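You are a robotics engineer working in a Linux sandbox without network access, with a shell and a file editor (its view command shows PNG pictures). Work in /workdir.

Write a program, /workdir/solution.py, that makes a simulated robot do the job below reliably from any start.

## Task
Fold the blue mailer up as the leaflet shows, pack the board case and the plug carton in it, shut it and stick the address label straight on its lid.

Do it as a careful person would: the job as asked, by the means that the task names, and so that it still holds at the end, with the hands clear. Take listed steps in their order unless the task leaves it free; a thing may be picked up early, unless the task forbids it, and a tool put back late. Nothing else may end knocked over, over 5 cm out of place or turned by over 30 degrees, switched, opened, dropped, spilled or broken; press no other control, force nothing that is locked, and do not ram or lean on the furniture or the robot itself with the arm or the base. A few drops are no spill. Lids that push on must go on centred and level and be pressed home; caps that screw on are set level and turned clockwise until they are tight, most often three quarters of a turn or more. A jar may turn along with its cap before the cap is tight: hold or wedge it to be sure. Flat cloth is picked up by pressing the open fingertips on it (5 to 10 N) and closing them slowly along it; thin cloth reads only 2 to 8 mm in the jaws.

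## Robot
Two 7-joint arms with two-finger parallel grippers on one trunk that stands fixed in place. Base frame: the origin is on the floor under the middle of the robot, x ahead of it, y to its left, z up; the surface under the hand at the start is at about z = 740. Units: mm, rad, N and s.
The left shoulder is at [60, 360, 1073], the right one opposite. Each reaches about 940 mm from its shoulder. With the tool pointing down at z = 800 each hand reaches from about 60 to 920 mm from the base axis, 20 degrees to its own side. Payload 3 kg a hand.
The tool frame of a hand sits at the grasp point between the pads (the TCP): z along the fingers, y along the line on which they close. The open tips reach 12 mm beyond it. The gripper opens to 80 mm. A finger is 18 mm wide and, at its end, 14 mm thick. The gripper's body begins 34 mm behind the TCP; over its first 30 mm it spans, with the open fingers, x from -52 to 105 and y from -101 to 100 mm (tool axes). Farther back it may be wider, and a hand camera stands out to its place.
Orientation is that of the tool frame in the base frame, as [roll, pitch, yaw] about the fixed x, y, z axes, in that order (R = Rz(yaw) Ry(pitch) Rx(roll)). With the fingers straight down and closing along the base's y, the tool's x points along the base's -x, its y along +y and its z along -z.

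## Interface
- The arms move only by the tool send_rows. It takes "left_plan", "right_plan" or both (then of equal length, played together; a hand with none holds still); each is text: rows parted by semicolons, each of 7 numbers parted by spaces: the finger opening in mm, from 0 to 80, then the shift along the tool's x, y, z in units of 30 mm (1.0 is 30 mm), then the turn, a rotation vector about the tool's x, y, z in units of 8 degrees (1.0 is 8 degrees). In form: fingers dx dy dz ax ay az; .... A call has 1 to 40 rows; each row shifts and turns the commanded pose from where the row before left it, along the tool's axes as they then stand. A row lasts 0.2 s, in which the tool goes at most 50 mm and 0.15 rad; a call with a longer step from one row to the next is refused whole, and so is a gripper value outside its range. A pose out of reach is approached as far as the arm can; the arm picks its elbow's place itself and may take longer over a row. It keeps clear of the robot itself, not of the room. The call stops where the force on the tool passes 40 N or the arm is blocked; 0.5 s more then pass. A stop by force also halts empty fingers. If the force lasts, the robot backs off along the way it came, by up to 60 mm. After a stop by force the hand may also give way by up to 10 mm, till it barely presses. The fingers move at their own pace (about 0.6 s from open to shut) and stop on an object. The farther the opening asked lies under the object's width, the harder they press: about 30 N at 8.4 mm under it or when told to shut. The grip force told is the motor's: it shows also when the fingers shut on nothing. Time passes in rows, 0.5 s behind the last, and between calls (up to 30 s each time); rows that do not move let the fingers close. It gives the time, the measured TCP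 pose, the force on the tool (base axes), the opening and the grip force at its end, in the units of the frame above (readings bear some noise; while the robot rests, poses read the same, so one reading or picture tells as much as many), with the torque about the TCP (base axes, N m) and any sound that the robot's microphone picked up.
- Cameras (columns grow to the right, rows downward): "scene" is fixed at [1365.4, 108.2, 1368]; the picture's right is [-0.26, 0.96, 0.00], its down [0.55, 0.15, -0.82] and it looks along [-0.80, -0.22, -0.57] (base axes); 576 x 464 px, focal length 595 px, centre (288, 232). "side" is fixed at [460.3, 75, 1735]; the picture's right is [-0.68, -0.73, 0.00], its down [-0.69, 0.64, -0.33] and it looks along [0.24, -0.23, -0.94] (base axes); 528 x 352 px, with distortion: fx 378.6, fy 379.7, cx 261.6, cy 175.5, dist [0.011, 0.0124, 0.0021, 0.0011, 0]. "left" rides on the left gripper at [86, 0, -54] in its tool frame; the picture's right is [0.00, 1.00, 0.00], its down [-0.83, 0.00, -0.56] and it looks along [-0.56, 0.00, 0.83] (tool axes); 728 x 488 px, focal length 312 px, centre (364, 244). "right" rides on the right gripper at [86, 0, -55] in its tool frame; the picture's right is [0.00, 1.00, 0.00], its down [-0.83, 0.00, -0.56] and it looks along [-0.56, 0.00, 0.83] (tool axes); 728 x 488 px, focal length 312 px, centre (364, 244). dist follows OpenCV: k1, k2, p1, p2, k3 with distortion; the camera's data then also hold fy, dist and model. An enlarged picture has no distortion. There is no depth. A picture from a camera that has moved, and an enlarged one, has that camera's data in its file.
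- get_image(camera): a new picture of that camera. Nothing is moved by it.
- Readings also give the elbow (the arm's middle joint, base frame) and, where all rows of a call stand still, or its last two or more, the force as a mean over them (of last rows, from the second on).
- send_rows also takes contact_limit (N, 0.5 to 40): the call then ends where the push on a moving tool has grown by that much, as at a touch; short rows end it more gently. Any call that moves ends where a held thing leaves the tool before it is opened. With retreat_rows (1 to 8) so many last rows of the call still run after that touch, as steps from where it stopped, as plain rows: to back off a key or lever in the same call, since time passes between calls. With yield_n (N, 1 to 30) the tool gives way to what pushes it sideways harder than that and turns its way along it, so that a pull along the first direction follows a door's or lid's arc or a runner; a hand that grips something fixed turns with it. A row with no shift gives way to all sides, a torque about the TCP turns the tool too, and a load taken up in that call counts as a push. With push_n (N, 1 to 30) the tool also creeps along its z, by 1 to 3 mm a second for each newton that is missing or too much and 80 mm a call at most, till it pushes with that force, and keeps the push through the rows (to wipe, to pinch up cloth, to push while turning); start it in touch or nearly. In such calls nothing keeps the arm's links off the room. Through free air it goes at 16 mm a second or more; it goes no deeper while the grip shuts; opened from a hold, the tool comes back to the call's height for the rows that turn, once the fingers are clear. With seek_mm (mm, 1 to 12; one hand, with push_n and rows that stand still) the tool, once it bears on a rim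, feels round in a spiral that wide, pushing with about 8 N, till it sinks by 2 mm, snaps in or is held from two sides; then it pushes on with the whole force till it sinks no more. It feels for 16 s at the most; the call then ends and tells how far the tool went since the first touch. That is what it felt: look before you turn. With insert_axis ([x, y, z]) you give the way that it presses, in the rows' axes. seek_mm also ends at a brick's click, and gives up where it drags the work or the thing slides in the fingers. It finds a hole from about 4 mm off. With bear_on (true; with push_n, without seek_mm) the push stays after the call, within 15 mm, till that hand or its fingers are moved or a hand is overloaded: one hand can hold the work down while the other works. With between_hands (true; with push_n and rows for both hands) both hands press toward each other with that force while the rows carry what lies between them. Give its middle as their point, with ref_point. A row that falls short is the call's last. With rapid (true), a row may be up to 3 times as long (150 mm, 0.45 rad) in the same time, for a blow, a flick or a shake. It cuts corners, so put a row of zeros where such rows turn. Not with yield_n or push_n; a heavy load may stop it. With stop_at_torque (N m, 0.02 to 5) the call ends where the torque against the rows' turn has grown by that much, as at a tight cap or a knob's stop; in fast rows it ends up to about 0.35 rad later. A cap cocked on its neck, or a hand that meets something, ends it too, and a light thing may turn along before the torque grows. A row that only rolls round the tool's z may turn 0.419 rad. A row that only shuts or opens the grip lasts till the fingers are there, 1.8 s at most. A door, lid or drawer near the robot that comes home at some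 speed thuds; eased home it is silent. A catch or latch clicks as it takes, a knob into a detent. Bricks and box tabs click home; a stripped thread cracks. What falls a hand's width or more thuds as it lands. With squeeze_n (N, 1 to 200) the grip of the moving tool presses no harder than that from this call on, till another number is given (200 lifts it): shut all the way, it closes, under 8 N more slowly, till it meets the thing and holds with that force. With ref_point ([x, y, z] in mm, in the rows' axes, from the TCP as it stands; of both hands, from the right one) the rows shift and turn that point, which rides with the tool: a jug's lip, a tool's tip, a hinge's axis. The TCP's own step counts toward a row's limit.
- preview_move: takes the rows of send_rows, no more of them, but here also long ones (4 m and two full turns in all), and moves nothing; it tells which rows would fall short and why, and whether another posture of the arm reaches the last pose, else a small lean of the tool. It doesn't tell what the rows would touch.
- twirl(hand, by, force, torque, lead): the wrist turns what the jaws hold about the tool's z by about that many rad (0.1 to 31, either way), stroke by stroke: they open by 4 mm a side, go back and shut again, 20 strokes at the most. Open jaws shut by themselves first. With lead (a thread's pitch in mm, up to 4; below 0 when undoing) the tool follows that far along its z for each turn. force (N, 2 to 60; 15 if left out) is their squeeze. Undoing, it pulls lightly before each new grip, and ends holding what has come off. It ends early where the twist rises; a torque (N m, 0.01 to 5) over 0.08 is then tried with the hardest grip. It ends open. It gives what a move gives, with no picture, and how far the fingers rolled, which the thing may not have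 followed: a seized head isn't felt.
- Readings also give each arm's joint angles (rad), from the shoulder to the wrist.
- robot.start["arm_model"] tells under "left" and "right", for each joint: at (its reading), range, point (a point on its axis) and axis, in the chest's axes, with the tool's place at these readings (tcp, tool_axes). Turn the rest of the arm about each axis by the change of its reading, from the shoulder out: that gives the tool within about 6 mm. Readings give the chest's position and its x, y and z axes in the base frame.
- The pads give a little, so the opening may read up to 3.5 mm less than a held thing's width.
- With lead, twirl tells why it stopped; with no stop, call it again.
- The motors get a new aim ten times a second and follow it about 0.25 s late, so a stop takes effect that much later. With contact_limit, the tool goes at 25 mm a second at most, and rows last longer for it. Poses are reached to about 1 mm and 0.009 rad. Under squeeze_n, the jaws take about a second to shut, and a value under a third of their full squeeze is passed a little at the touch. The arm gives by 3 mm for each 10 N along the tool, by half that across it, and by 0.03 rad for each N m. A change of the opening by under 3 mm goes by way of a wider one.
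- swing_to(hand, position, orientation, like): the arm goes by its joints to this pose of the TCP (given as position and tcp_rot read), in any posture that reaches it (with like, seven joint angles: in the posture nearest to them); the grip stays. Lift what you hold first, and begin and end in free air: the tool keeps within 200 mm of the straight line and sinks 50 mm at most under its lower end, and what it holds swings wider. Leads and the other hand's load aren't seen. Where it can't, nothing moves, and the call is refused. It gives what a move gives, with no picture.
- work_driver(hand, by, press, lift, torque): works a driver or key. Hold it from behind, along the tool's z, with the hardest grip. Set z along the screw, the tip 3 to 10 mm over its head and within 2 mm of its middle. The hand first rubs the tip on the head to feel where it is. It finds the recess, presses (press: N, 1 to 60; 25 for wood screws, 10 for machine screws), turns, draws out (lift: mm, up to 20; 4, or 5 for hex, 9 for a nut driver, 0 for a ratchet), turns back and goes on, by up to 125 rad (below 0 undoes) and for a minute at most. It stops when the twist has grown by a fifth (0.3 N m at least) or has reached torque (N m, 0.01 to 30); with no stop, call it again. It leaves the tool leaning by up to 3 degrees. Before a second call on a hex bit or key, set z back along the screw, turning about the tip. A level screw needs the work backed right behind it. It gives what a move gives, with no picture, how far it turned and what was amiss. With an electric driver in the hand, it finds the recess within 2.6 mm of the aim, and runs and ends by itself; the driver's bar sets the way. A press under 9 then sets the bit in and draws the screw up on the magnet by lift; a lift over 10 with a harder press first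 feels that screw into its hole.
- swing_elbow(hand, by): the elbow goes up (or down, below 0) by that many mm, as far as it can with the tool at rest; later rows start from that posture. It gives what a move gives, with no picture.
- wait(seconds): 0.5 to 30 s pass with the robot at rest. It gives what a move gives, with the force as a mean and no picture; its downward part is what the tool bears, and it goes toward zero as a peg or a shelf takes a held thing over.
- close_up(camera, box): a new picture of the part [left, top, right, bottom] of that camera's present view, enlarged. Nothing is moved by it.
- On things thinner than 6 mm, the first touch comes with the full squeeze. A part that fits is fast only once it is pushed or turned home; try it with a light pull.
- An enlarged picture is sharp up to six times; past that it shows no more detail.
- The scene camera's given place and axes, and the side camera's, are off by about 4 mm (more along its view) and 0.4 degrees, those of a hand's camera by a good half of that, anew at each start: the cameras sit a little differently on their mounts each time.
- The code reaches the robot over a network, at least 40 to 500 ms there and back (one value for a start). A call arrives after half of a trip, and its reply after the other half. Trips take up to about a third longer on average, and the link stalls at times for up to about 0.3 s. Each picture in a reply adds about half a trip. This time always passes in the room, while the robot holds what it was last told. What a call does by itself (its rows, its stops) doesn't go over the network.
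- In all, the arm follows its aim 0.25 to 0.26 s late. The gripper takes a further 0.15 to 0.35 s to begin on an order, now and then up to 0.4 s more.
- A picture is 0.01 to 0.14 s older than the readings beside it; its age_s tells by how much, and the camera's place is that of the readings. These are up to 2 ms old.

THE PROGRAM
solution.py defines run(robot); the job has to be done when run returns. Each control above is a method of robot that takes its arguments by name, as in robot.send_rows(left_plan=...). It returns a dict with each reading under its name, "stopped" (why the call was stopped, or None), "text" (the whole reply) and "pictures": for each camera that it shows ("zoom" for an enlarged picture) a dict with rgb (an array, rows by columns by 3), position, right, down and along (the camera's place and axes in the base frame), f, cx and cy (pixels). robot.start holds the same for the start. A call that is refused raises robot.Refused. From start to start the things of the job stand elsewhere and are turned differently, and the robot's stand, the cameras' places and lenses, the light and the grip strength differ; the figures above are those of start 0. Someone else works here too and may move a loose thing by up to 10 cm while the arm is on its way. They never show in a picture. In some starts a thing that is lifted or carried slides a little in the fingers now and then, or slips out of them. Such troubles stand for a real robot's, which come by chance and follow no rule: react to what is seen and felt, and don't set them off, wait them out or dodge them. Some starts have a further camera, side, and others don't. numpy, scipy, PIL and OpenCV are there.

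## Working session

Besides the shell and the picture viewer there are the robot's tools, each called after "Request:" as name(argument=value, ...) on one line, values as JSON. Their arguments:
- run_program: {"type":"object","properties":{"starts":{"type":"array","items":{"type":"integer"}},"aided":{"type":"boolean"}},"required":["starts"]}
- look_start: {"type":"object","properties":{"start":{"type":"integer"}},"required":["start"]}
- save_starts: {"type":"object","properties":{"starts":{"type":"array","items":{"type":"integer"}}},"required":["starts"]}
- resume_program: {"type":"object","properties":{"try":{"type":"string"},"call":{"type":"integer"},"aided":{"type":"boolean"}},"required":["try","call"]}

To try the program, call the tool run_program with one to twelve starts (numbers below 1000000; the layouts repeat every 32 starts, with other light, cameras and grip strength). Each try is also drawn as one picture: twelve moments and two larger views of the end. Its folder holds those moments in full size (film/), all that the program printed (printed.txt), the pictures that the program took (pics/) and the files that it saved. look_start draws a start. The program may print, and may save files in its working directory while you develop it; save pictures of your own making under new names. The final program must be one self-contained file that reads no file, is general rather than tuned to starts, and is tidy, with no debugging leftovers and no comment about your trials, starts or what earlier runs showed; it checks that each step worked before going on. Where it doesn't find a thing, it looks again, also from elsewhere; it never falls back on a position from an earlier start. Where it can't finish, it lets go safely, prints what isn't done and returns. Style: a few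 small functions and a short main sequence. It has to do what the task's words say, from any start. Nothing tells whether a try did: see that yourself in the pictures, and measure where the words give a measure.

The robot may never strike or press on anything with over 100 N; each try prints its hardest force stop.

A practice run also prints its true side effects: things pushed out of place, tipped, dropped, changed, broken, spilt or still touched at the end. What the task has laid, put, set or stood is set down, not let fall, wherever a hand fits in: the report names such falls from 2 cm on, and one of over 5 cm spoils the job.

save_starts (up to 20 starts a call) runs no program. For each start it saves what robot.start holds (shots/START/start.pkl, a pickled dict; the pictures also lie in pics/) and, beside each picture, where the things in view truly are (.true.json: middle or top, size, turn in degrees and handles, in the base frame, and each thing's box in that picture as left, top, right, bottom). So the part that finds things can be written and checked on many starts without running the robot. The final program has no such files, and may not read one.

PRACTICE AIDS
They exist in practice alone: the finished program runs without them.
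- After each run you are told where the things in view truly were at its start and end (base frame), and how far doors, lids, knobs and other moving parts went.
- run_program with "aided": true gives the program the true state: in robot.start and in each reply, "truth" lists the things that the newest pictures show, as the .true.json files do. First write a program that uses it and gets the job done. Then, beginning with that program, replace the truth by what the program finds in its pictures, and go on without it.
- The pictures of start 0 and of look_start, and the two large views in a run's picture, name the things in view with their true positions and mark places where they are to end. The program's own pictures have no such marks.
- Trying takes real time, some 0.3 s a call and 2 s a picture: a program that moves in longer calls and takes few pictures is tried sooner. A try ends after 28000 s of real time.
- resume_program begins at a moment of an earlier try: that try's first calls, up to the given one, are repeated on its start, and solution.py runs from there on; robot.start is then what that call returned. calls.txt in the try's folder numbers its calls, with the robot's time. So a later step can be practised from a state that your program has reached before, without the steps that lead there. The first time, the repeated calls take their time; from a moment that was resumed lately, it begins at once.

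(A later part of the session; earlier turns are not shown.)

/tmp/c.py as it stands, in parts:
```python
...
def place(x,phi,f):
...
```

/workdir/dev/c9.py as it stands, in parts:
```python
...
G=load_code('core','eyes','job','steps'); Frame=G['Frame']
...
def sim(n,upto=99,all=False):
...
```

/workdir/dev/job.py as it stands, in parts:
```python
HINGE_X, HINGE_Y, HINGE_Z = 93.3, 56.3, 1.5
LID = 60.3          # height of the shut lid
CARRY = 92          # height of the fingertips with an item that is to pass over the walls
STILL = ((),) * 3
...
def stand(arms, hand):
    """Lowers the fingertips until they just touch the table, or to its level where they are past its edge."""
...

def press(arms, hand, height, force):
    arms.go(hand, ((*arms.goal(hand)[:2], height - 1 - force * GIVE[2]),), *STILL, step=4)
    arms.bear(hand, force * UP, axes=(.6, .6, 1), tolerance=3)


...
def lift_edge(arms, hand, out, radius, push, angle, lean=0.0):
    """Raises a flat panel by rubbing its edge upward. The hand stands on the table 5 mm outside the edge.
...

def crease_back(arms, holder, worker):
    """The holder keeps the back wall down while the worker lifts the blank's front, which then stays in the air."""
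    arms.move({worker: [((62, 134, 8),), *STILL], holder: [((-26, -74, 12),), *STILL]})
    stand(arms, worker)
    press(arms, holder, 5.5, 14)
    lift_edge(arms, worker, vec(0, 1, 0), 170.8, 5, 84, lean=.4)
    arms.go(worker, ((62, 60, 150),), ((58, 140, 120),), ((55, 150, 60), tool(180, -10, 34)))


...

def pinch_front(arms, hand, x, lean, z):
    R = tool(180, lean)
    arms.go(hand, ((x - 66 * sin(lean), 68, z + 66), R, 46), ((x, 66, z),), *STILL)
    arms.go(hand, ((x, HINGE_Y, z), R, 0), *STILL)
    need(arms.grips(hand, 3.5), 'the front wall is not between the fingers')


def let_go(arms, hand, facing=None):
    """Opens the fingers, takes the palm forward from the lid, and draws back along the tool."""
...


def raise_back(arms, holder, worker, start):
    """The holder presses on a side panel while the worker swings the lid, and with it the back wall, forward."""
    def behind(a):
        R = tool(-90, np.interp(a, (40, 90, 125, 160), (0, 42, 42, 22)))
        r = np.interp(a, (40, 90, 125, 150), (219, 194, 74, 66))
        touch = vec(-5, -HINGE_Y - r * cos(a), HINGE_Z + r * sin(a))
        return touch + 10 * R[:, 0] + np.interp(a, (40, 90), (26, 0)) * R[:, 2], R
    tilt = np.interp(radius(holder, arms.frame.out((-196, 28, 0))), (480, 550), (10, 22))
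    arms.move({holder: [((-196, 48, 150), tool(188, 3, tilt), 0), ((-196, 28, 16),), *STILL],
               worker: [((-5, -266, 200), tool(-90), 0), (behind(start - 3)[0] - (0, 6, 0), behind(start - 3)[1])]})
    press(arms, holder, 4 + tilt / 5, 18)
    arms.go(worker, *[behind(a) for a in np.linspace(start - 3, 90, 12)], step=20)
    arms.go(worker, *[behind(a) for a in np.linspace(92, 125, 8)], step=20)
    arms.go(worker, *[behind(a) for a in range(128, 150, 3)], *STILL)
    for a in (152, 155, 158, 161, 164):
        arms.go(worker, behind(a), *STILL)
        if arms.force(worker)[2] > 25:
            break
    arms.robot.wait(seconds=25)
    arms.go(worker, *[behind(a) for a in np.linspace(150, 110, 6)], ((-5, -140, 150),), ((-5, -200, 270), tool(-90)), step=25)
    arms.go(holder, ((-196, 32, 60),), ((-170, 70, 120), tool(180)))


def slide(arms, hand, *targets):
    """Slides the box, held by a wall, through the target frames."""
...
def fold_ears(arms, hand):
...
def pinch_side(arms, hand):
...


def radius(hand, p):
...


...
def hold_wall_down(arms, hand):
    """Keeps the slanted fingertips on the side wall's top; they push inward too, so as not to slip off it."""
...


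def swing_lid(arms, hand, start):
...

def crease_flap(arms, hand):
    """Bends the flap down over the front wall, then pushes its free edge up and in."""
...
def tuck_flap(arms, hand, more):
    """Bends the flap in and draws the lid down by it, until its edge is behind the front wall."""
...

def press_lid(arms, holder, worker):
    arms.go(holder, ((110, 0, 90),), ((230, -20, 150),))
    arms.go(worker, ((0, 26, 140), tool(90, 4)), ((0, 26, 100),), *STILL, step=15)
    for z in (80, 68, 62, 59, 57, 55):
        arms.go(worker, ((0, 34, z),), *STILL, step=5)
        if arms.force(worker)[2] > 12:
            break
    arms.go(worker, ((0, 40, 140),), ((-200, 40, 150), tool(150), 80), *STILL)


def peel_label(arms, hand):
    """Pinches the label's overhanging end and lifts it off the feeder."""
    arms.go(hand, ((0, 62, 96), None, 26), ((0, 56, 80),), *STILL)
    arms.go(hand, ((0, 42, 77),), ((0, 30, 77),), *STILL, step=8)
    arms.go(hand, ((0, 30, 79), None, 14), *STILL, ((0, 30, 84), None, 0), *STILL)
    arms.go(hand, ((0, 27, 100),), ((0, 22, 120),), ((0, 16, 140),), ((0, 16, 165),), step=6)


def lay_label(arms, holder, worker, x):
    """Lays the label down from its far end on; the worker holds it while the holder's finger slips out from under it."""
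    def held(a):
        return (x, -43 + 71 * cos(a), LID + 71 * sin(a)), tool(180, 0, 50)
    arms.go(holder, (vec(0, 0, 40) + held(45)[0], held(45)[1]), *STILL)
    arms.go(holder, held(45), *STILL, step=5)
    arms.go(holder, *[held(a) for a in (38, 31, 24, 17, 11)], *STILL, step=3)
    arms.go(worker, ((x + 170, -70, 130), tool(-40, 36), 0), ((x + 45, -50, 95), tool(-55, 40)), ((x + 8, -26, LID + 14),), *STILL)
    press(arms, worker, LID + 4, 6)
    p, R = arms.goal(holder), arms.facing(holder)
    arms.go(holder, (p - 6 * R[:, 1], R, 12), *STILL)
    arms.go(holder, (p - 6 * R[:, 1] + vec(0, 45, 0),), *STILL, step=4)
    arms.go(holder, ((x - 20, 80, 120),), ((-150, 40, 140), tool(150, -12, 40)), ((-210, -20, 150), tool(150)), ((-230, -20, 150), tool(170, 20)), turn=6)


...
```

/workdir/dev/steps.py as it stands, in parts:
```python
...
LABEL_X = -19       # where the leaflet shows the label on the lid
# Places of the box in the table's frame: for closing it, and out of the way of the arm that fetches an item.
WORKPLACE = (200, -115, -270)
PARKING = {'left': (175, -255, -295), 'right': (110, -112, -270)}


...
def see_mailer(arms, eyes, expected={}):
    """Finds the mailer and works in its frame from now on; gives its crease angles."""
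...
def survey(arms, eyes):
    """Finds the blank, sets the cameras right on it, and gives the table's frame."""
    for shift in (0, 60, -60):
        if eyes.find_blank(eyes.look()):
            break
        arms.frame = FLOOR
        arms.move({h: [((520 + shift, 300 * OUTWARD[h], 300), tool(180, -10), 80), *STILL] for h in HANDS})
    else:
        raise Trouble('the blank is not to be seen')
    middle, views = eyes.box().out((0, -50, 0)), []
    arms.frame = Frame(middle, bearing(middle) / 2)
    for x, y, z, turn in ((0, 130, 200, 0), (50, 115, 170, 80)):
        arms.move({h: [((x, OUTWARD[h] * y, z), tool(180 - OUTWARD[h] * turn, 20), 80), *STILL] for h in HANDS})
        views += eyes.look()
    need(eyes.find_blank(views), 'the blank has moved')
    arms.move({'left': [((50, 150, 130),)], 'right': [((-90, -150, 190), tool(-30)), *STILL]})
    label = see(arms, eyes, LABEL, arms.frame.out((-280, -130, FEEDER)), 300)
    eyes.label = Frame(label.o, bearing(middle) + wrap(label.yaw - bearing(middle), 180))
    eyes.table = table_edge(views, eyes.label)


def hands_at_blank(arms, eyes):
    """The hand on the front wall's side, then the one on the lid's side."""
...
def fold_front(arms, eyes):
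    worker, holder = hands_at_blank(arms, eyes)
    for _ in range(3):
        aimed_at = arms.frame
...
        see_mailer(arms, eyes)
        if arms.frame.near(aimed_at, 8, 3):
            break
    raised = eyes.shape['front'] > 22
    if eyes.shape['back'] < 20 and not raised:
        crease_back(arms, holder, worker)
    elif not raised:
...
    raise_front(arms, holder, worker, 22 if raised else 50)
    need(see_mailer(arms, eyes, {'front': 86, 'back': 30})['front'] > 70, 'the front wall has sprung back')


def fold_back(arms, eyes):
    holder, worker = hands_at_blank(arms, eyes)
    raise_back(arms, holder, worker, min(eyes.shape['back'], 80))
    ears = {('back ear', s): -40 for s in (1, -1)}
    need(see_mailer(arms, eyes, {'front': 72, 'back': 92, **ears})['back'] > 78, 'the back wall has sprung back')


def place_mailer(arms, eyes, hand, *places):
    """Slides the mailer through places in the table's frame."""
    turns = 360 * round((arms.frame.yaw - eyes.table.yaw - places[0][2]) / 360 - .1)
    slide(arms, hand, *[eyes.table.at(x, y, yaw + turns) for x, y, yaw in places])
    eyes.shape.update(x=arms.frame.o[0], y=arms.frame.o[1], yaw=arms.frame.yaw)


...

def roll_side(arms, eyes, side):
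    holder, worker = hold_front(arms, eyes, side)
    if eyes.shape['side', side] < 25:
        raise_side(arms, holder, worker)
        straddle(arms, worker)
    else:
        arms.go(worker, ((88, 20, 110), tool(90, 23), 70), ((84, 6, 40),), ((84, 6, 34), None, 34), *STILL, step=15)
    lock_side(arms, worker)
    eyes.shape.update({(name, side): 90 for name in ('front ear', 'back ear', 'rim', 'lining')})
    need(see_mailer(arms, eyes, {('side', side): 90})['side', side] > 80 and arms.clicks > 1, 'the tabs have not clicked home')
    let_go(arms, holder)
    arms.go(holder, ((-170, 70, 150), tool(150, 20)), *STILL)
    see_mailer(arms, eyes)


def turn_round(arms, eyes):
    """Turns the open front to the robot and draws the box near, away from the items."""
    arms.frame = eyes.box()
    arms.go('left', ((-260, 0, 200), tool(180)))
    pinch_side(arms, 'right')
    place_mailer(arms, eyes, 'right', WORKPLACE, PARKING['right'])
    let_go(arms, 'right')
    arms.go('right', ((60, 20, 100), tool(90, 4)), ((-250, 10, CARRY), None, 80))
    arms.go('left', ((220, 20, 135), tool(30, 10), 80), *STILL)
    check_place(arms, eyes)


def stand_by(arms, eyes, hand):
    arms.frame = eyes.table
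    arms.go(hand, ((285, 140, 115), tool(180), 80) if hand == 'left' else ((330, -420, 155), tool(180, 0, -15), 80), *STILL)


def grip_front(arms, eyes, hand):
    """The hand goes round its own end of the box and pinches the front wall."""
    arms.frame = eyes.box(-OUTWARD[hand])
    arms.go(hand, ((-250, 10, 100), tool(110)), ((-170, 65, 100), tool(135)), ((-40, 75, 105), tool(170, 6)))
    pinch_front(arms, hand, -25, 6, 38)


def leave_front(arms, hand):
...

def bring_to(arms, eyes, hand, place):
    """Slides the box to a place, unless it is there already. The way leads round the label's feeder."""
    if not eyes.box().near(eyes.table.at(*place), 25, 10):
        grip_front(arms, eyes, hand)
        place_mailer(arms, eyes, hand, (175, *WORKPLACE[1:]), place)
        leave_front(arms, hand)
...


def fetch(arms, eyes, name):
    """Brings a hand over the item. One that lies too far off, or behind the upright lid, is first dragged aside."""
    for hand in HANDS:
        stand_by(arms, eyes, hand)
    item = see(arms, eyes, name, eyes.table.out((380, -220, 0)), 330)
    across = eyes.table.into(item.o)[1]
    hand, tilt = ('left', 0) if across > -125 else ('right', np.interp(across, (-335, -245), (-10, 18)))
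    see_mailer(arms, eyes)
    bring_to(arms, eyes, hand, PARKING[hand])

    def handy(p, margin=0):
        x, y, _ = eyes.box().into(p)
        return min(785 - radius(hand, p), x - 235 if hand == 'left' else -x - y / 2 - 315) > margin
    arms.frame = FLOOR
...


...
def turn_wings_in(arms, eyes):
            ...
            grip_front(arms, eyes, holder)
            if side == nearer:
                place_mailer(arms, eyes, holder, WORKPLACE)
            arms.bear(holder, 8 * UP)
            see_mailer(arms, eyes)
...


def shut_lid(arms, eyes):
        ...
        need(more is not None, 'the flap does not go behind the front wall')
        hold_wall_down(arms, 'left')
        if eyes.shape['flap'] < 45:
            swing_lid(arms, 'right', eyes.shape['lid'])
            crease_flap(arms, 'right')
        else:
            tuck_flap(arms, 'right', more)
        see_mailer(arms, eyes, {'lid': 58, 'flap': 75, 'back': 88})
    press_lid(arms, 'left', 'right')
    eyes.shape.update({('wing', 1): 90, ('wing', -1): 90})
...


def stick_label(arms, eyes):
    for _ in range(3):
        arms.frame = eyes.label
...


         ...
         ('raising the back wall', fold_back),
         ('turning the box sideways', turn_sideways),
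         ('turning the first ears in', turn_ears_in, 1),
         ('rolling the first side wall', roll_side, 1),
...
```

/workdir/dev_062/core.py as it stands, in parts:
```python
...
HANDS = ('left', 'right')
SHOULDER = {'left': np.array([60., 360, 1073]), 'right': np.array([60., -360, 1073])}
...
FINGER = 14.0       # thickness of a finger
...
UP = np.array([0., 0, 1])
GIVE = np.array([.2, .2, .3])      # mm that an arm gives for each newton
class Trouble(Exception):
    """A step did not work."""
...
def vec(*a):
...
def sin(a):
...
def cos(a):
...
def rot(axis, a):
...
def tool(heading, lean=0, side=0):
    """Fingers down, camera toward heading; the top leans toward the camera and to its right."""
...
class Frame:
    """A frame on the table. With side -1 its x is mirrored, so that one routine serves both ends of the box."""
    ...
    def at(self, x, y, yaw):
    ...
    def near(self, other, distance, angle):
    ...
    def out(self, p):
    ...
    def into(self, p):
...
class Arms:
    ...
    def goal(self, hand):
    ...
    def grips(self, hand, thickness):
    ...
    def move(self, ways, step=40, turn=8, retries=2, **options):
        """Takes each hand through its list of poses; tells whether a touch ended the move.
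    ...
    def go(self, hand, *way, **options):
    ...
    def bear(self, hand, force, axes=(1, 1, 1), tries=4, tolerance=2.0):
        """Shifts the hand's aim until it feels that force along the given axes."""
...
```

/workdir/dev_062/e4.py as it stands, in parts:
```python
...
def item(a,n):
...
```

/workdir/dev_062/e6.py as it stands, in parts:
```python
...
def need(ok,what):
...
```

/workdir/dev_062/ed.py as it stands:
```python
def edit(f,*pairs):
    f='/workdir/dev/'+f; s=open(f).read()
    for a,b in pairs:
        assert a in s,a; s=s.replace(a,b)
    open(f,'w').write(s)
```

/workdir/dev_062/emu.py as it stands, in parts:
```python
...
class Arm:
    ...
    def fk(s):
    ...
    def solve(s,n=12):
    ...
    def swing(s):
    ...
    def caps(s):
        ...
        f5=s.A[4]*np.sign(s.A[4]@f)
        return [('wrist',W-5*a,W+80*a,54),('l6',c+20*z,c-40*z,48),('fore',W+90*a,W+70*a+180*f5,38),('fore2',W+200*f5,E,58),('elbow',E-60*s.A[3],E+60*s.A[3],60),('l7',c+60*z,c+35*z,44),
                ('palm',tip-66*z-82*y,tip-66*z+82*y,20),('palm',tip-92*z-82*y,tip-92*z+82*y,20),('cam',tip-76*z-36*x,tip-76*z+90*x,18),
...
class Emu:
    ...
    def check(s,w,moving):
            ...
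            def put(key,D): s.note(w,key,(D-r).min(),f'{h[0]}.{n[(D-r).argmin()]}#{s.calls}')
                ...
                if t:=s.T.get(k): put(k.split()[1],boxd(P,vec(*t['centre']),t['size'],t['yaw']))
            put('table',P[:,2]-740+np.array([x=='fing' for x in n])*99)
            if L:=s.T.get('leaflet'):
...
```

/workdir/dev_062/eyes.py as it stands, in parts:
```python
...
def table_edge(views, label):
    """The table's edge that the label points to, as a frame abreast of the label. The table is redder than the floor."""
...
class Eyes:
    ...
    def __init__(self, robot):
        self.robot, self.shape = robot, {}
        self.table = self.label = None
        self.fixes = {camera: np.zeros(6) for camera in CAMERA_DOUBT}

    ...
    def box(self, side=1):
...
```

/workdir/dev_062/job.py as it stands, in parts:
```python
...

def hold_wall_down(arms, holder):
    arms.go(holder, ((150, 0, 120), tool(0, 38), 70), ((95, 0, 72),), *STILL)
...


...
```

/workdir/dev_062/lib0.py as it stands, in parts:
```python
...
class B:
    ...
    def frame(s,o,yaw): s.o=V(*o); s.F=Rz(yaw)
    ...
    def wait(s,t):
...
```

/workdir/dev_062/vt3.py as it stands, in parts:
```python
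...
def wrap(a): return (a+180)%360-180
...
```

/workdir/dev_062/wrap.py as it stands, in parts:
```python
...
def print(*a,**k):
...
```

```bash
cd /workdir && cp -r dev dev_063pre
cd dev && cat > /tmp/e.py <<'E'
import sys; sys.path.insert(0,'/workdir/dev')
from ed import edit
s=open('job.py').read()
a=s.index('def crease_back'); b=s.index('def pinch_front')
s=s[:a]+'''def stance(arms, holder, worker):
    """Where along the front wall the worker goes, and the holder's pose on the blank for a given y, z and lean."""
    x, x_holder, tilt, spread = 55, -12, 0, 70
    if radius(holder, arms.frame.o) > 790:
        x, x_holder, tilt, spread = 25, -55, 12, 0
    elif arms.frame.into(SHOULDER[worker])[1] < 0:
        x, x_holder = -55, 15
    return x, lambda y, z, lean: ((x_holder, y, z + tilt / 5), tool(-90, lean, tilt), spread)


def crease_back(arms, holder, worker):
    """The holder keeps the back wall down while the worker lifts the blank's front, which then stays in the air."""
    x, hold = stance(arms, holder, worker)
    arms.move({worker: [((x, 134, 8),), *STILL], holder: [hold(-74, 12, 22), *STILL]})
    stand(arms, worker)
    press(arms, holder, 6.5, 16)
    lift_edge(arms, worker, vec(0, 1, 0), 170.8, 5, 84, lean=.4)
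    arms.go(worker, ((x, 60, 150),), ((x, 140, 120),), ((x, 150, 60), tool(180, -10, 34)))


def raise_front(arms, holder, worker, gap):
    """The worker goes under the front wall's edge, at the height gap, and swings it over while the holder presses the floor down."""
    def finger(y, z):
        return vec(x, y, z) + FINGER * vec(0, cos(34), -sin(34)), tool(180, -10, 34)

    def behind(a):
        r = np.interp(a, (45, 110, 150), (52, 45, 43))
        return finger(HINGE_Y + r * cos(a), HINGE_Z + r * sin(a))
    x, hold = stance(arms, holder, worker)
    arms.move({holder: [hold(-80, 30, 22), hold(-80, 100, 14), hold(8, 100, 14), hold(8, 56, 14)],
               worker: [finger(130, gap + 2), finger(92, gap)]}, step=20)
    arms.move({holder: [hold(10, 26, 14), hold(12, 10, 14), *STILL], worker: [finger(92, 42), behind(44)]}, step=4)
    press(arms, holder, 5.5, 18)
    arms.go(worker, *[behind(a) for a in range(50, 96, 5)], (), behind(70), behind(44), step=6)
    arms.go(holder, hold(12, 12, 14), hold(-32, 12, 8), *STILL, step=10)
    press(arms, holder, 8, 22)
    arms.go(worker, *[behind(a) for a in range(50, 156, 5)], *STILL, step=6)
    arms.robot.wait(seconds=20)
    arms.go(worker, *[behind(a) for a in range(140, 59, -10)], ((x, 125, 90),))
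    arms.go(holder, hold(-28, 30, 0), hold(-28, 200, 0), hold(-200, 260, 0))


'''+s[b:]
open('job.py','w').write(s)
edit('job.py',
('''def press(arms, hand, height, force):
    arms.go(hand, ((*arms.goal(hand)[:2], height - 1 - force * GIVE[2]),), *STILL, step=4)
''','''def press(arms, hand, gap, force):
    """Presses down on what lies about gap below the fingertips."""
    arms.go(hand, (arms.goal(hand) - (gap + 1 + force * GIVE[2]) * UP,), *STILL, step=4)
'''),
('press(arms, holder, 4 + tilt / 5, 18)','press(arms, holder, 12 - tilt / 5, 18)'),
('press(arms, worker, LID + 4, 6)','press(arms, worker, 10, 6)'),
('''        touch = vec(-5, -HINGE_Y - r * cos(a), HINGE_Z + r * sin(a))
        return touch + 10 * R[:, 0] + np.interp(a, (40, 90), (26, 0)) * R[:, 2], R
''','''        touch = vec(-5, -HINGE_Y - r * cos(a), HINGE_Z + r * sin(a))
        return touch + 10 * R[:, 0] + np.interp(a, (40, 90), (26, 0)) * R[:, 2], R @ roll
    roll = rot('z', 180 * (arms.frame.into(SHOULDER[worker])[1] > 0))      # the camera stays on the shoulder's side
'''),
('((-5, -266, 200), tool(-90), 0)','((-5, -266, 200), tool(-90) @ roll, 0)'),
('((-5, -200, 270), tool(-90)), step=25)','((-5, -200, 270), tool(-90) @ roll), step=25)'))

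edit('steps.py',
('''# Places of the box in the table's frame: for closing it, and out of the way of the arm that fetches an item.
WORKPLACE = (200, -115, -270)
PARKING = {'left': (175, -255, -295), 'right': (110, -112, -270)}
''','''# Places of the box in the table's frame. The second of each pair is for a robot that stands at the table's corner,
# where the right arm barely reaches the box and leaves most of the work to the left one.
PLACES = {('end', 1): ((235, -112, -90), (215, -115, 10)),
          ('end', -1): ((190, -112, -90), (150, -112, -135)),
          'halfway': ((175, -115, -270), (170, -130, -30)),
          ('packing', 'left'): ((175, -255, -295), (140, -130, 60)),
          ('packing', 'right'): ((110, -112, -270), None),
          'closing': ((200, -115, -270), (190, -210, 60))}
'''),
('''    eyes.table = table_edge(views, eyes.label)
''','''    eyes.table = table_edge(views, eyes.label)
    eyes.corner = int(abs(wrap(eyes.table.yaw)) > 22)
'''),
('''        arms.move({worker: [((62, 134, 60), tool(180, 0, 2), 0), *STILL], holder: [((-26, -74, 60), tool(-90, 22), 60), *STILL]})
''','''        arms.move({worker: [((x, 134, 60), tool(180, 0, 2), 0), *STILL], holder: [hold(-74, 60, 22), *STILL]})
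'''),
('''        aimed_at = arms.frame
        arms.move({worker''','''        aimed_at, (x, hold) = arms.frame, stance(arms, holder, worker)
        arms.move({worker'''),
('arms.go(holder, ((-26, -74, 5.5),), *STILL, step=4)','arms.go(holder, hold(-74, 5.5, 22), *STILL, step=4)'),
('''    holder, worker = hands_at_blank(arms, eyes)
    raise_back''','''    holder, worker = hands_at_blank(arms, eyes)[::-1 if eyes.corner else 1]
    raise_back'''))
s=open('steps.py').read()
a=s.index('def place_mailer'); b=s.index('def roll_side')
s=s[:a]+'''def place(eyes, name):
    return eyes.table.at(*PLACES[name][eyes.corner])


def place_mailer(arms, eyes, hand, *places):
    """Slides the mailer through these places; a half turn is made clockwise."""
    for target in places:
        slide(arms, hand, Frame(target.o, arms.frame.yaw + wrap(target.yaw - arms.frame.yaw + 36) - 36))
    eyes.shape.update(x=arms.frame.o[0], y=arms.frame.o[1], yaw=arms.frame.yaw)


def check_place(arms, eyes, expected={}):
    wanted = arms.frame
    see_mailer(arms, eyes, expected)
    need(arms.frame.near(wanted, 25, 12), 'the mailer has not followed the hand')


def carry_round(arms, eyes, hand, side, *places):
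    arms.frame = eyes.box(side)
    pinch_side(arms, hand)
    place_mailer(arms, eyes, hand, *places)
    let_go(arms, hand)


def turn_end_out(arms, eyes, side):
    """Turns the box so that this end lies before the hand that is to fold it."""
    target, yaw = place(eyes, ('end', side)), wrap(eyes.shape['yaw'] - eyes.table.yaw)
    if abs(wrap(eyes.shape['yaw'] - target.yaw)) < 35:
        return
    if side > 0:
        hand, _ = hands_at_blank(arms, eyes)
        pinch_front(arms, hand, -68, 18, 34)
        past_feeder = [eyes.table.at(155, -115, yaw - 25), eyes.table.at(160, -115, -90)] if yaw > -65 else []
        place_mailer(arms, eyes, hand, *past_feeder, target)
        let_go(arms, hand, tool(180, 32))
    else:
        carry_round(arms, eyes, 'left', 1, target)
        arms.go('left', ((0, 60, 270), tool(90)), *STILL)
    check_place(arms, eyes, {'front': 86})


def hold_front(arms, eyes, side):
    """A hand holds the front wall at the other end; gives it and the hand that is free to work at this end."""
    holder, worker = HANDS[::-1 if eyes.corner else side]
    arms.frame = eyes.box(side)
    if not arms.grips(holder, 3.5):
        pinch_front(arms, holder, *((-60, 28, 35) if side > 0 else (-52, 34, 40)))
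        arms.bear(holder, 8 * UP)
    return holder, worker


def turn_ears_in(arms, eyes, side):
    turn_end_out(arms, eyes, side)
    holder, worker = hold_front(arms, eyes, side)
    if not arms.frame.near(place(eyes, ('end', side)), 15, 8):
        place_mailer(arms, eyes, holder, place(eyes, ('end', side)))
        check_place(arms, eyes)
    fold_ears(arms, worker)
    ears = {('front ear', side): 90, ('back ear', side): 87}
    shape = see_mailer(arms, eyes, {**ears, 'front': 90, 'back': 86})
    need(min(shape[ear] for ear in ears) > 25, 'an ear has sprung back')
    shape.update(ears)


'''+s[b:]
a=s.index('def turn_round'); b=s.index('def grip_front')
s=s[:a]+'''def turn_round(arms, eyes):
    """Turns the open front to the robot and draws the box near, away from the items."""
    if eyes.corner:
        carry_round(arms, eyes, 'left', -1, place(eyes, 'halfway'), place(eyes, ('packing', 'left')))
        arms.frame = eyes.box()
        arms.go('left', ((220, 40, 120), tool(90, 4), 80), *STILL)
    else:
        arms.frame = eyes.box()
        arms.go('left', ((-260, 0, 200), tool(180)))
        carry_round(arms, eyes, 'right', 1, place(eyes, 'closing'), place(eyes, ('packing', 'right')))
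        arms.go('right', ((60, 20, 100), tool(90, 4)), ((-250, 10, CARRY), None, 80))
        arms.go('left', ((220, 20, 135), tool(30, 10), 80), *STILL)
    check_place(arms, eyes)


def stand_by(arms, eyes):
    arms.frame = eyes.table
    if eyes.corner:
        return arms.go('left', ((360, -60, 150), tool(140), 80), *STILL)
    arms.go('left', ((285, 140, 115), tool(180), 80), *STILL)
    arms.go('right', ((330, -420, 155), tool(180, 0, -15), 80), *STILL)


'''+s[b:]
open('steps.py','w').write(s)
edit('steps.py',
('''def bring_to(arms, eyes, hand, place):''','''def bring_to(arms, eyes, hand, target):'''),
('''    if not eyes.box().near(eyes.table.at(*place), 25, 10):''','''    if not eyes.box().near(target, 25, 10):'''),
('''(175, *WORKPLACE[1:]), place)''','''*[place(eyes, 'halfway')] * (not eyes.corner), target)'''),
('''    for hand in HANDS:
        stand_by(arms, eyes, hand)
''','''    stand_by(arms, eyes)
'''),
("('left', 0) if across > -125 else","('left', 0) if across > -125 or eyes.corner else"),
("PARKING[hand])","place(eyes, ('packing', hand)))"),
("x - 235 if hand == 'left' else -x - y / 2 - 315) > margin","999 if eyes.corner else x - 235 if hand == 'left' else -x - y / 2 - 315) > margin"),
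("place_mailer(arms, eyes, holder, WORKPLACE)","place_mailer(arms, eyes, holder, place(eyes, 'closing'))"),
('''    arms.frame = eyes.box()
    for more in''','''    side = -1 if eyes.corner else 1
    arms.frame, (holder, worker) = eyes.box(side), HANDS[::side]
    for more in'''),
("hold_wall_down(arms, 'left')","hold_wall_down(arms, holder)"),("swing_lid(arms, 'right'","swing_lid(arms, worker"),
("crease_flap(arms, 'right'","crease_flap(arms, worker"),("tuck_flap(arms, 'right'","tuck_flap(arms, worker"),
("press_lid(arms, 'left', 'right')","press_lid(arms, holder, worker)"),
("""         ('turning the box sideways', turn_sideways),
""",""))
edit('eyes.py',("self.table = self.label = None","self.table = self.label = self.corner = None"))
E
python3 /tmp/e.py; grep -n "slide(" job.py steps.py; cd /workdir && time W=2500 dev/em 14 18 27 30
```

```text
job.py:134:def slide(arms, hand, *targets):
steps.py:108:        slide(arms, hand, Frame(target.o, arms.frame.yaw + wrap(target.yaw - arms.frame.yaw + 36) - 36))
== 14 t1153 calls 420['l', 'l'] fold_front lift_edge: arms=33(cam/wrist#17) fold_front raise_front: arms=9(palm/palm#25) table=1(l.palm#25) fold_back raise_back: reach=-19(l#39) jump=-58(lq3#39) arms=-41(fore/l6#29) turn_ears_in-1 slide: arms=15(wrist/palm#98) turn_ears_in-1 let_go: arms=24(wrist/palm#100) turn_ears_in-1 pinch_front: arms=32(palm/wrist#103) cardh=-17(r.palm#102) roll_side-1 raise_side: jump=-64(lq1#123) joint=0(lq7#123) roll_side-1 let_go: label=9(r.cam#158) turn_round slide: arms=20(palm/fing#165) turn_round let_go: arms=5(palm/palm#167) turn_round turn_round: arms=32(l6/wrist#168) pack54 stand_by: jump=-51(lq1#170) pack54 fetch: joint=3(lq1#174) card=6(l.wrist#174) pack54 draw_nearer: joint=0(lq1#178) card=-3(l.fore#178) pack54 take: joint=0(lq1#186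) pack54 pack: jump=-49(lq5#192) joint=11(lq1#192) pack54 put_in: arms=33(palm/fing#195) joint=0(lq1#201) pack40 fetch: joint=1(lq1#226) pack40 draw_nearer: joint=0(lq1#222) pack40 take: joint=0(lq1#227) pack40 pack: joint=10(lq1#235) pack40 put_in: joint=0(lq1#238) turn_wings_in grip_front: joint=0(lq3#275) turn_wings_in pinch_front: joint=2(lq1#276) turn_wings_in fold_wing: joint=7(lq3#272) leaflet=-42(r.l6#280) turn_wings_in let_go: joint=3(lq1#291) shut_lid hold_wall_down: feeder=11(r.cam#320) shut_lid swing_lid: jump=-89(lq5#300) joint=3(lq1#300) shut_lid crease_flap: joint=0(lq1#302) shut_lid tuck_flap: joint=0(lq1#342) shut_lid press_lid: joint=0(lq1#355) stick_label stick_label: arms=34(wrist/l6#361) stick_label lay_label: joint=5(lq1#372) stick_label rub_label: joint=0(lq1#384)
== 18 t1048 calls 368['l', 'l'] fold_front crease_back: feeder=-4(r.palm#12) fold_front raise_front: arms=18(palm/palm#27) feeder=-1(r.palm#19) table=1(l.palm#27) fold_back raise_back: arms=-21(fore/l6#33) turn_ears_in-1 slide: arms=20(wrist/palm#105) feeder=11(l.palm#105) turn_ears_in-1 let_go: arms=30(wrist/palm#107) feeder=11(l.palm#107) turn_ears_in-1 pinch_front: feeder=-9(r.cam#111) cardh=-17(r.palm#109) turn_ears_in-1 fold_ears: joint=0(lq7#123) roll_side-1 raise_side: jump=-61(lq1#130) joint=2(lq7#130) feeder=-14(r.cam#129) roll_side-1 let_go: feeder=-9(r.cam#174) turn_round slide: arms=-42(fore/wrist#181) joint=0(lq6#180) feeder=11(l.palm#181) turn_round let_go: arms=-68(fore/wrist#182) joint=0(lq6#182) feeder=11(l.palm#182) label=8(l.fing#182) turn_round turn_round: arms=-39(wrist/wrist#183) joint=1(lq6#183) pack54 stand_by: reach=-64(l#185) jump=-46(lq3#185) joint=0(lq5#185) cardh=2(l.palm#185) pack54 fetch: reach=-121(l#186) joint=0(lq5#186) pack54 take: reach=-146(l#188) joint=0(lq5#187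) pack54 pack: reach=-110(l#191) joint=0(lq5#191) pack54 put_in: arms=-24(wrist/cam#199) joint=0(lq5#192) card=-39(l.wrist#199) pack40 stand_by: reach=-68(l#203) joint=0(lq5#203) pack40 fetch: reach=-200(l#204) joint=0(lq5#204) pack40 take: reach=-194(l#206) jump=-82(lq3#206) joint=0(lq5#206) pack40 pack: reach=-108(l#210) joint=0(lq5#210) pack40 put_in: joint=0(lq5#211) card=-38(l.wrist#218) turn_wings_in grip_front: reach=-114(l#250) joint=0(lq7#250) turn_wings_in pinch_front: reach=-14(l#252) joint=0(lq6#252) card=-10(l.wrist#254) turn_wings_in slide: feeder=12(r.cam#225) turn_wings_in fold_wing: reach=-245(l#226) arms=6(palm/l6#244) joint=0(lq5#226) leaflet=-42(r.l6#256) turn_wings_in let_go: reach=-17(l#267) joint=0(lq7#267) card=-3(l.wrist#267) turn_wings_in leave_front: reach=-78(l#269) joint=0(lq7#269) shut_lid hold_wall_down: feeder=12(r.palm#290) shut_lid swing_lid: reach=-233(l#273) jump=-51(lq7#273) joint=0(lq7#273) cardh=3(l.palm#274) shut_lid crease_flap: joint=0(lq5#288) shut_lid tuck_flap: joint=0(lq5#291) shut_lid press_lid: reach=-79(l#310) jump=-55(lq3#303) joint=0(lq5#303) stick_label lay_label: reach=-421(l#320) jump=-108(lq5#320) joint=0(lq5#320) stick_label rub_label: reach=-232(l#328) jump=-117(lq5#328) arms=15(fore/wrist#328) joint=0(lq7#328) feeder=-3(l.cam#328) cardh=
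== 27 t1001 calls 336['l', 'l'] fold_front crease_back: feeder=7(r.palm#12) fold_front raise_front: arms=18(palm/palm#25) feeder=9(r.palm#19) table=1(l.palm#25) fold_back raise_back: arms=-23(wrist/l7#31) roll_side1 raise_side: carton=3(l.fing#65) turn_ears_in-1 slide: arms=20(wrist/palm#100) turn_ears_in-1 let_go: arms=30(wrist/palm#102) turn_ears_in-1 pinch_front: feeder=-5(r.cam#104) cardh=-17(r.palm#104) turn_ears_in-1 fold_ears: joint=3(lq7#118) roll_side-1 raise_side: jump=-60(lq1#125) joint=2(lq7#125) feeder=-5(r.cam#124) roll_side-1 let_go: feeder=-8(r.cam#168) turn_round slide: arms=-46(wrist/palm#175) joint=0(lq6#174) turn_round let_go: arms=-65(fore/wrist#176) joint=0(lq6#176) turn_round turn_round: arms=-38(wrist/wrist#177) joint=3(lq6#177) pack54 stand_by: reach=-76(l#178) jump=-50(lq3#178) joint=0(lq5#178) cardh=0(l.palm#178) pack54 fetch: reach=-166(l#179) joint=0(lq5#179) cardh=-6(l.cam#179) pack54 take: reach=-177(l#181) joint=0(lq5#180) pack54 pack: reach=-153(l#184) joint=0(lq5#184) pack54 put_in: arms=-19(wrist/cam#192) joint=0(lq5#185) card=-38(l.wrist#192) pack40 stand_by: reach=-88(l#196) joint=0(lq5#196) cardh=2(l.palm#196) pack40 fetch: reach=-106(l#197) joint=0(lq5#197) cardh=1(l.cam#197) pack40 take: reach=-103(l#201) joint=0(lq5#198) pack40 pack: reach=-98(l#202) joint=0(lq5#202) pack40 put_in: joint=0(lq5#203) card=-38(l.wrist#210) turn_wings_in grip_front: reach=-110(l#242) joint=0(lq6#242) turn_wings_in pinch_front: reach=-101(l#243) joint=0(lq5#243) turn_wings_in fold_wing: reach=-241(l#218) arms=13(palm/l6#236) joint=0(lq5#218) leaflet=-42(r.l6#245) turn_wings_in let_go: reach=-101(l#256) joint=0(lq5#256) turn_wings_in leave_front: reach=-200(l#257) joint=0(lq5#257) shut_lid hold_wall_down: feeder=-14(r.cam#278) shut_lid swing_lid: reach=-186(l#261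) joint=0(lq5#261) cardh=3(l.palm#262) shut_lid crease_flap: joint=2(lq5#276) shut_lid tuck_flap: arms=40(wrist/wrist#288) joint=2(lq5#279) shut_lid press_lid: reach=-97(l#298) joint=0(lq5#291) feeder=-0(r.cam#290) stick_label lay_label: reach=-442(l#309) jump=-120(lq5#309) joint=0(lq5#309) cardh=-12(l.palm#309) stick_label rub_label: reach=-307(l#336) joint=12(lq7#315) cardh=-15(l.palm#332)
== 30 t1121 calls 412['r', 'r'] fold_front raise_front: arms=9(palm/palm#24) table=1(r.palm#24) fold_back raise_back: arms=31(palm/wrist#32) joint=9(lq6#32) feeder=4(r.palm#29) card=-20(l.wrist#33) cardh=-14(l.cam#33) turn_ears_in1 pinch_front: jump=-51(lq3#43) joint=3(lq1#43) card=5(l.wrist#43) cardh=-14(l.palm#43) turn_ears_in1 slide: joint=7(lq1#47) card=15(l.wrist#47) roll_side1 let_go: joint=5(lq1#99) roll_side1 roll_side: joint=5(lq1#101) turn_ears_in-1 fold_ears: joint=0(lq1#121) roll_side-1 raise_side: joint=0(lq1#148) roll_side-1 straddle: joint=0(lq1#152) roll_side-1 lock_side: joint=0(lq1#158) turn_round turn_round: joint=2(lq1#207) pack54 stand_by: joint=1(lq1#208) pack40 fetch: joint=10(rq7#241) pack40 draw_nearer: joint=11(rq7#242) turn_wings_in grip_front: joint=0(lq1#291) turn_wings_in pinch_front: joint=1(lq1#293) turn_wings_in fold_wing: joint=0(lq1#286) turn_wings_in let_go: joint=1(lq1#307) shut_lid hold_wall_down: joint=5(lq1#313) shut_lid press_lid: joint=8(lq1#343) stick_label lay_label: joint=0(lq1#361) stick_label rub_label: joint=0(lq1#375)
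real	0m39.604s
user	1m6.198s
sys	0m0.825s
```

```bash
cd /workdir/dev && cat > /tmp/e.py <<'E'
import sys; sys.path.insert(0,'/workdir/dev')
from ed import edit
edit('emu.py',("('elbow',E-60*s.A[3],E+60*s.A[3],60),","('elbow',E-60*s.A[3],E+60*s.A[3],60),('base',s.P[1]-330*UP,s.P[1]-100*UP,75),('shoulder',s.P[1]-68*s.A[1],s.P[1]+68*s.A[1],62),('upper',s.P[1],E,60),"),
("put('table',P[:,2]-740+np.array([x=='fing' for x in n])*99)","put('table',P[:,2]-740+np.array([x in('fing','base') for x in n])*99)"))
edit('job.py',
("""    x, x_holder, tilt, spread = 55, -12, 0, 70
    if radius(holder, arms.frame.o) > 790:
        x, x_holder, tilt, spread = 25, -55, 12, 0
    elif arms.frame.into(SHOULDER[worker])[1] < 0:
        x, x_holder = -55, 15
    return x, lambda y, z, lean: ((x_holder, y, z + tilt / 5), tool(-90, lean, tilt), spread)
""","""    x, xs, tilt, spread = 55, (-20, -5), 0, 70
    if radius(holder, arms.frame.o) > 790:
        x, xs, tilt, spread = 25, (-38, -55), 12, 0
    elif arms.frame.into(SHOULDER[worker])[1] < 0:
        x, xs = -55, (20, 15)
    return x, lambda y, z, lean: ((np.interp(y, (-74, -32), xs), y, z + tilt / 5), tool(-90, lean, tilt), spread)
"""),
("""    roll = rot('z', 180 * (arms.frame.into(SHOULDER[worker])[1] > 0))      # the camera stays on the shoulder's side
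    tilt = np.interp(radius(holder, arms.frame.out((-196, 28, 0))), (480, 550), (10, 22))
    arms.move({holder: [((-196, 48, 150), tool(188, 3, tilt), 0), ((-196, 28, 16),), *STILL],
""","""    roll, lean, tilt = np.eye(3), 3, np.interp(radius(holder, arms.frame.out((-196, 28, 0))), (480, 550), (10, 22))
    if arms.frame.into(SHOULDER[worker])[1] > 0:        # the worker reaches over from the front
        roll, lean, tilt = rot('z', 180), 20, -5
    arms.move({holder: [((-196, 48, 150), tool(188, lean, tilt), 0), ((-196, 28, 16),), *STILL],
"""),
("press(arms, holder, 12 - tilt / 5, 18)","press(arms, holder, 12 - max(lean, tilt) / 5, 18)"),
("""def peel_label(""",'''def push_round(arms, hand, angle):
    """Turns the shut box about its far end by pushing on the front wall."""
    pivot = vec(90, 0, 0)
    arc = [(pivot + rot('z', a) @ (vec(-65, 68, 32) - pivot), tool(180 + a, 0, -8)) for a in np.linspace(-4, angle, 10)]
    arms.go(hand, (arc[0][0] + 80 * UP, arc[0][1], 0), arc[0], *STILL)
    arms.go(hand, *arc, *STILL, arc[-2], (arc[-2][0] + 90 * UP,), step=10)


def peel_label('''))
edit('steps.py',
("""((190, -112, -90), (150, -112, -135)),
          'halfway': ((175, -115, -270), (170, -130, -30)),
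          ('packing', 'left'): ((175, -255, -295), (140, -130, 60)),
          ('packing', 'right'): ((110, -112, -270), None),
          'closing': ((200, -115, -270), (190, -210, 60))}""",
"""((190, -112, -90), (155, -112, -122)),
          'halfway': ((175, -115, -270), (230, -190, -30)),
          ('packing', 'left'): ((175, -255, -295), (150, -155, 55)),
          ('packing', 'right'): ((110, -112, -270), None),
          ('wing', 1): ((200, -115, -270), (170, -150, 55)),
          ('wing', -1): ((200, -115, -270), (205, -90, 0))}"""),
("""        arms.go('left', ((0, 60, 270), tool(90)), *STILL)
""","""        arms.go('left', ((50, 85, 125),), ((-170, 70, 150), tool(110, 20)), *STILL)
"""),
("""    arms.go(holder, ((-170, 70, 150), tool(150, 20)), *STILL)
""","""    if eyes.corner:
        arms.frame = eyes.table
        arms.go(holder, (arms.goal(holder) + 50 * UP,), ((0, -250, 190), tool(180)), *STILL)
    else:
        arms.go(holder, ((-170, 70, 150), tool(150, 20)), *STILL)
"""),
("""        arms.frame = eyes.box()
        arms.go('left', ((220, 40, 120), tool(90, 4), 80), *STILL)
""","""        arms.frame = eyes.box()
        arms.go('left', ((220, 20, CARRY), tool(90, 4), 80), *STILL)
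"""),
("place(eyes, 'closing'), place(eyes, ('packing', 'right'))","place(eyes, ('wing', 1)), place(eyes, ('packing', 'right'))"),
("""        return arms.go('left', ((360, -60, 150), tool(140), 80), *STILL)""","""        return arms.go('left', ((380, -60, 120), tool(140), 80), *STILL)"""),
("""            if side == nearer:
                place_mailer(arms, eyes, holder, place(eyes, 'closing'))
""","""            if not arms.frame.near(place(eyes, ('wing', side)), 10, 5):
                place_mailer(arms, eyes, holder, place(eyes, ('wing', side)))
"""),
("""def stick_label(arms, eyes):
""","""def face_right_arm(arms, eyes):
    \"\"\"Turns the box's front to where the right hand can bring the label from.\"\"\"
    for _ in range(4):
        missing = wrap(eyes.table.yaw + 65 - eyes.shape['yaw'])
        if missing < 15:
            return
        arms.frame = eyes.box()
        push_round(arms, 'left', min(missing, 35))
        arms.go('left', ((200, 20, 130), tool(120), 80), *STILL)
        eyes.shape.update(yaw=eyes.shape['yaw'] + min(missing, 35))
        see_mailer(arms, eyes)
    raise Trouble('the box does not turn')


def stick_label(arms, eyes):
    face_right_arm(arms, eyes)
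"""))
E
python3 /tmp/e.py; cat > c15.py <<'E'
from c9 import *
import c9
# c15.py N... : like c9, but both arms get a plain posture back at each step (hides accumulated flips)
o=G['STEPS']
def fix(f):
    def g(arms,eyes,*d):
        for a in arms.robot.arm.values():
            if abs(a.q[2])>1.6: a.q[0]-=np.sign(a.q[0])*np.pi; a.q[1]*=-1; a.q[2]-=np.sign(a.q[2])*np.pi; a.fk(); a.solve(40); a.swing(); print('[unflip before',f.__name__,d,']')
        f(arms,eyes,*d)
    g.__name__=f.__name__; return g
G['STEPS']=tuple((n,fix(f),*d) for n,f,*d in o)
for n in sys.argv[1:]: n.isdigit() and sim(int(n))
E
sed -i 's/python3 c9.py/python3 ${C:-c9}.py/' em; cd /workdir && time C=c15 W=2500 dev/em 14 18 27
```

```text
== 14 t1095 calls 362['l', 'l'] fold_front lift_edge: arms=26(cam/wrist#18) fold_front raise_front: arms=9(palm/palm#26) table=1(l.palm#26) fold_back raise_back: reach=-19(l#40) jump=-58(lq3#40) arms=8(wrist/l7#30) turn_ears_in-1 slide: arms=1(wrist/palm#99) turn_ears_in-1 let_go: arms=9(wrist/palm#100) turn_ears_in-1 turn_end_out: arms=36(wrist/l6#101) roll_side-1 raise_side: jump=-149(lq1#121) joint=0(lq7#121) turn_round slide: arms=-41(l6/palm#167) turn_round let_go: arms=-51(l6/palm#168) turn_round turn_round: arms=-14(l6/palm#170) pack54 fetch: card=-5(l.wrist#174) pack54 draw_nearer: card=-16(l.fore#176) pack54 pack: arms=4(wrist/palm#203) pack54 put_in: arms=-43(wrist/palm#186) pack40 put_in: arms=-3(wrist/palm#219) turn_wings_in fold_wing: reach=-164(r#260) jump=-69(rq3#265) arms=-27(wrist/palm#265) joint=1(rq6#258) stick_label push_round: arms=-5(wrist/cam#321) joint=12(lq7#322) cardh=3(l.palm#320) stick_label stick_label: jump=-67(rq1#324)
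== 18 t1060 calls 357['l', 'l'] fold_front raise_front: arms=18(palm/palm#27) table=1(l.palm#27) fold_back raise_back: arms=22(wrist/l7#33) feeder=-5(r.palm#34) label=-16(r.palm#33) roll_side1 roll_side: arms=38(shoulder/wrist#101) turn_ears_in-1 slide: arms=-28(wrist/cam#105) turn_ears_in-1 let_go: arms=-25(wrist/cam#106) turn_ears_in-1 turn_end_out: arms=13(fore/l6#107) turn_ears_in-1 fold_ears: joint=3(lq7#120) roll_side-1 raise_side: jump=-150(lq1#127) joint=1(lq7#127) turn_round slide: arms=-75(fore/l7#178) joint=1(lq6#177) feeder=11(l.palm#178) turn_round let_go: arms=-77(fore/l6#179) joint=0(lq6#179) feeder=11(l.palm#179) label=3(l.fing#179) turn_round turn_round: arms=-70(wrist/l7#180) joint=3(lq6#180) pack54 stand_by: reach=-60(l#182) jump=-50(lq3#182) joint=0(lq5#182) cardh=-3(l.palm#182) pack54 fetch: reach=-121(l#183) joint=0(lq5#183) pack54 take: reach=-119(l#187) joint=0(lq5#184) pack54 pack: reach=-110(l#188) joint=0(lq5#188) pack54 put_in: arms=14(wrist/cam#198) joint=0(lq5#189) feeder=2(l.palm#196) card=-38(l.wrist#196) pack40 stand_by: reach=-68(l#200) joint=0(lq5#200) cardh=-6(l.palm#200) pack40 fetch: reach=-197(l#201) joint=0(lq5#201) pack40 take: reach=-192(l#203) jump=-79(lq3#203) joint=0(lq5#203) pack40 pack: reach=-110(l#207) joint=0(lq5#207) pack40 put_in: joint=0(lq5#208) card=-39(l.wrist#215) turn_wings_in grip_front: reach=-143(l#247) joint=0(lq7#247) turn_wings_in pinch_front: reach=-120(l#248) jump=-144(lq1#248) joint=0(lq5#248) card=-11(l.wrist#250) turn_wings_in slide: reach=-88(l#252) jump=-110(lq5#252) joint=0(lq6#252) card=-11(l.wrist#252) turn_wings_in fold_wing: reach=-263(l#223) jump=-89(lq5#223) arms=-17(palm/l7#241) joint=0(lq5#223) feeder=-0(r.wrist#269) stick_label push_round: arms=-14(wrist/cam#317) joint=6(lq4#312) cardh=3(l.palm#317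) stick_label stick_label: arms=34(shoulder/wrist#321)
== 27 t1092 calls 363['l', 'l'] fold_front lift_edge: arms=31(cam/wrist#17) fold_front raise_front: reach=-4(r#30) arms=18(palm/palm#25) table=1(l.palm#25) fold_back raise_back: reach=-312(r#32) jump=-141(rq3#31) arms=-99(wrist/l6#31) turn_ears_in1 pinch_front: reach=-280(r#44) arms=-51(wrist/l6#44) turn_ears_in1 slide: reach=-292(r#48) arms=-38(wrist/l6#48) roll_side1 raise_side: reach=-290(r#72) carton=3(l.fing#68) roll_side1 let_go: reach=-298(r#101) roll_side1 roll_side: reach=-267(r#103) turn_ears_in-1 slide: arms=-37(l6/palm#107) turn_ears_in-1 let_go: arms=-61(wrist/wrist#108) turn_ears_in-1 turn_end_out: arms=-54(wrist/wrist#109) turn_ears_in-1 pinch_front: reach=-245(r#110) jump=-47(rq3#110) turn_ears_in-1 fold_ears: joint=7(lq7#122) roll_side-1 raise_side: reach=-139(r#132) jump=-91(lq1#129) arms=37(palm/fing#137) joint=2(lq7#129) roll_side-1 let_go: reach=-136(r#173) roll_side-1 roll_side: reach=-208(r#174) turn_round slide: arms=-71(fore/fore#179) feeder=11(l.palm#180) turn_round let_go: arms=-60(fore/fore#181) joint=8(lq6#181) turn_round turn_round: arms=-58(fore/fore#182) joint=2(lq6#182) pack54 stand_by: reach=-75(l#183) joint=0(lq5#183) cardh=-7(l.palm#183) pack54 fetch: reach=-168(l#184) arms=-2(fore2/wrist#184) joint=0(lq5#184) cardh=-11(l.cam#184) pack54 take: reach=-170(l#186) arms=-1(fore2/wrist#188) joint=0(lq5#185) pack54 pack: reach=-155(l#189) arms=-9(wrist/palm#200) joint=0(lq5#189) pack54 put_in: reach=-8(l#199) arms=-49(fore2/wrist#191) joint=0(lq5#190) card=-39(l.wrist#197) pack40 stand_by: reach=-71(l#201) joint=0(lq5#201) cardh=-4(l.palm#201) pack40 fetch: reach=-95(l#202) joint=0(lq5#202) pack40 take: reach=-92(l#206) joint=0(lq5#203) pack40 pack: reach=-88(l#207) joint=0(lq5#207) pack40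 put_in: arms=4(fore2/wrist#215) joint=0(lq5#208) card=-38(l.wrist#215) turn_wings_in grip_front: reach=-268(r#219) jump=-59(rq5#219) arms=-32(wrist/wrist#247) joint=0(lq7#247) card=-6(r.l7#219) cardh turn_wings_in pinch_front: reach=-89(r#220) arms=-37(wrist/wrist#249) joint=0(lq6#249) card=-10(l.wrist#251) cardh=-1 turn_wings_in slide: reach=-111(l#253) jump=-103(lq5#253) arms=-46(fore/wrist#253) joint=0(lq6#253) card=-10(l.wris turn_wings_in fold_wing: reach=-490(r#254) jump=-153(rq6#255) arms=-46(fore/wrist#255) joint=0(lq5#223) card=-34(r.l7#263) turn_wings_in let_go: reach=-67(r#245) jump=-52(rq3#245) arms=-23(palm/fing#264) cardh=-9(r.palm#245) turn_wings_in leave_front: reach=-161(r#246) arms=35(palm/cam#265) cardh=-16(r.palm#246) shu
real	0m47.071s
user	0m56.791s
sys	0m0.724s
```

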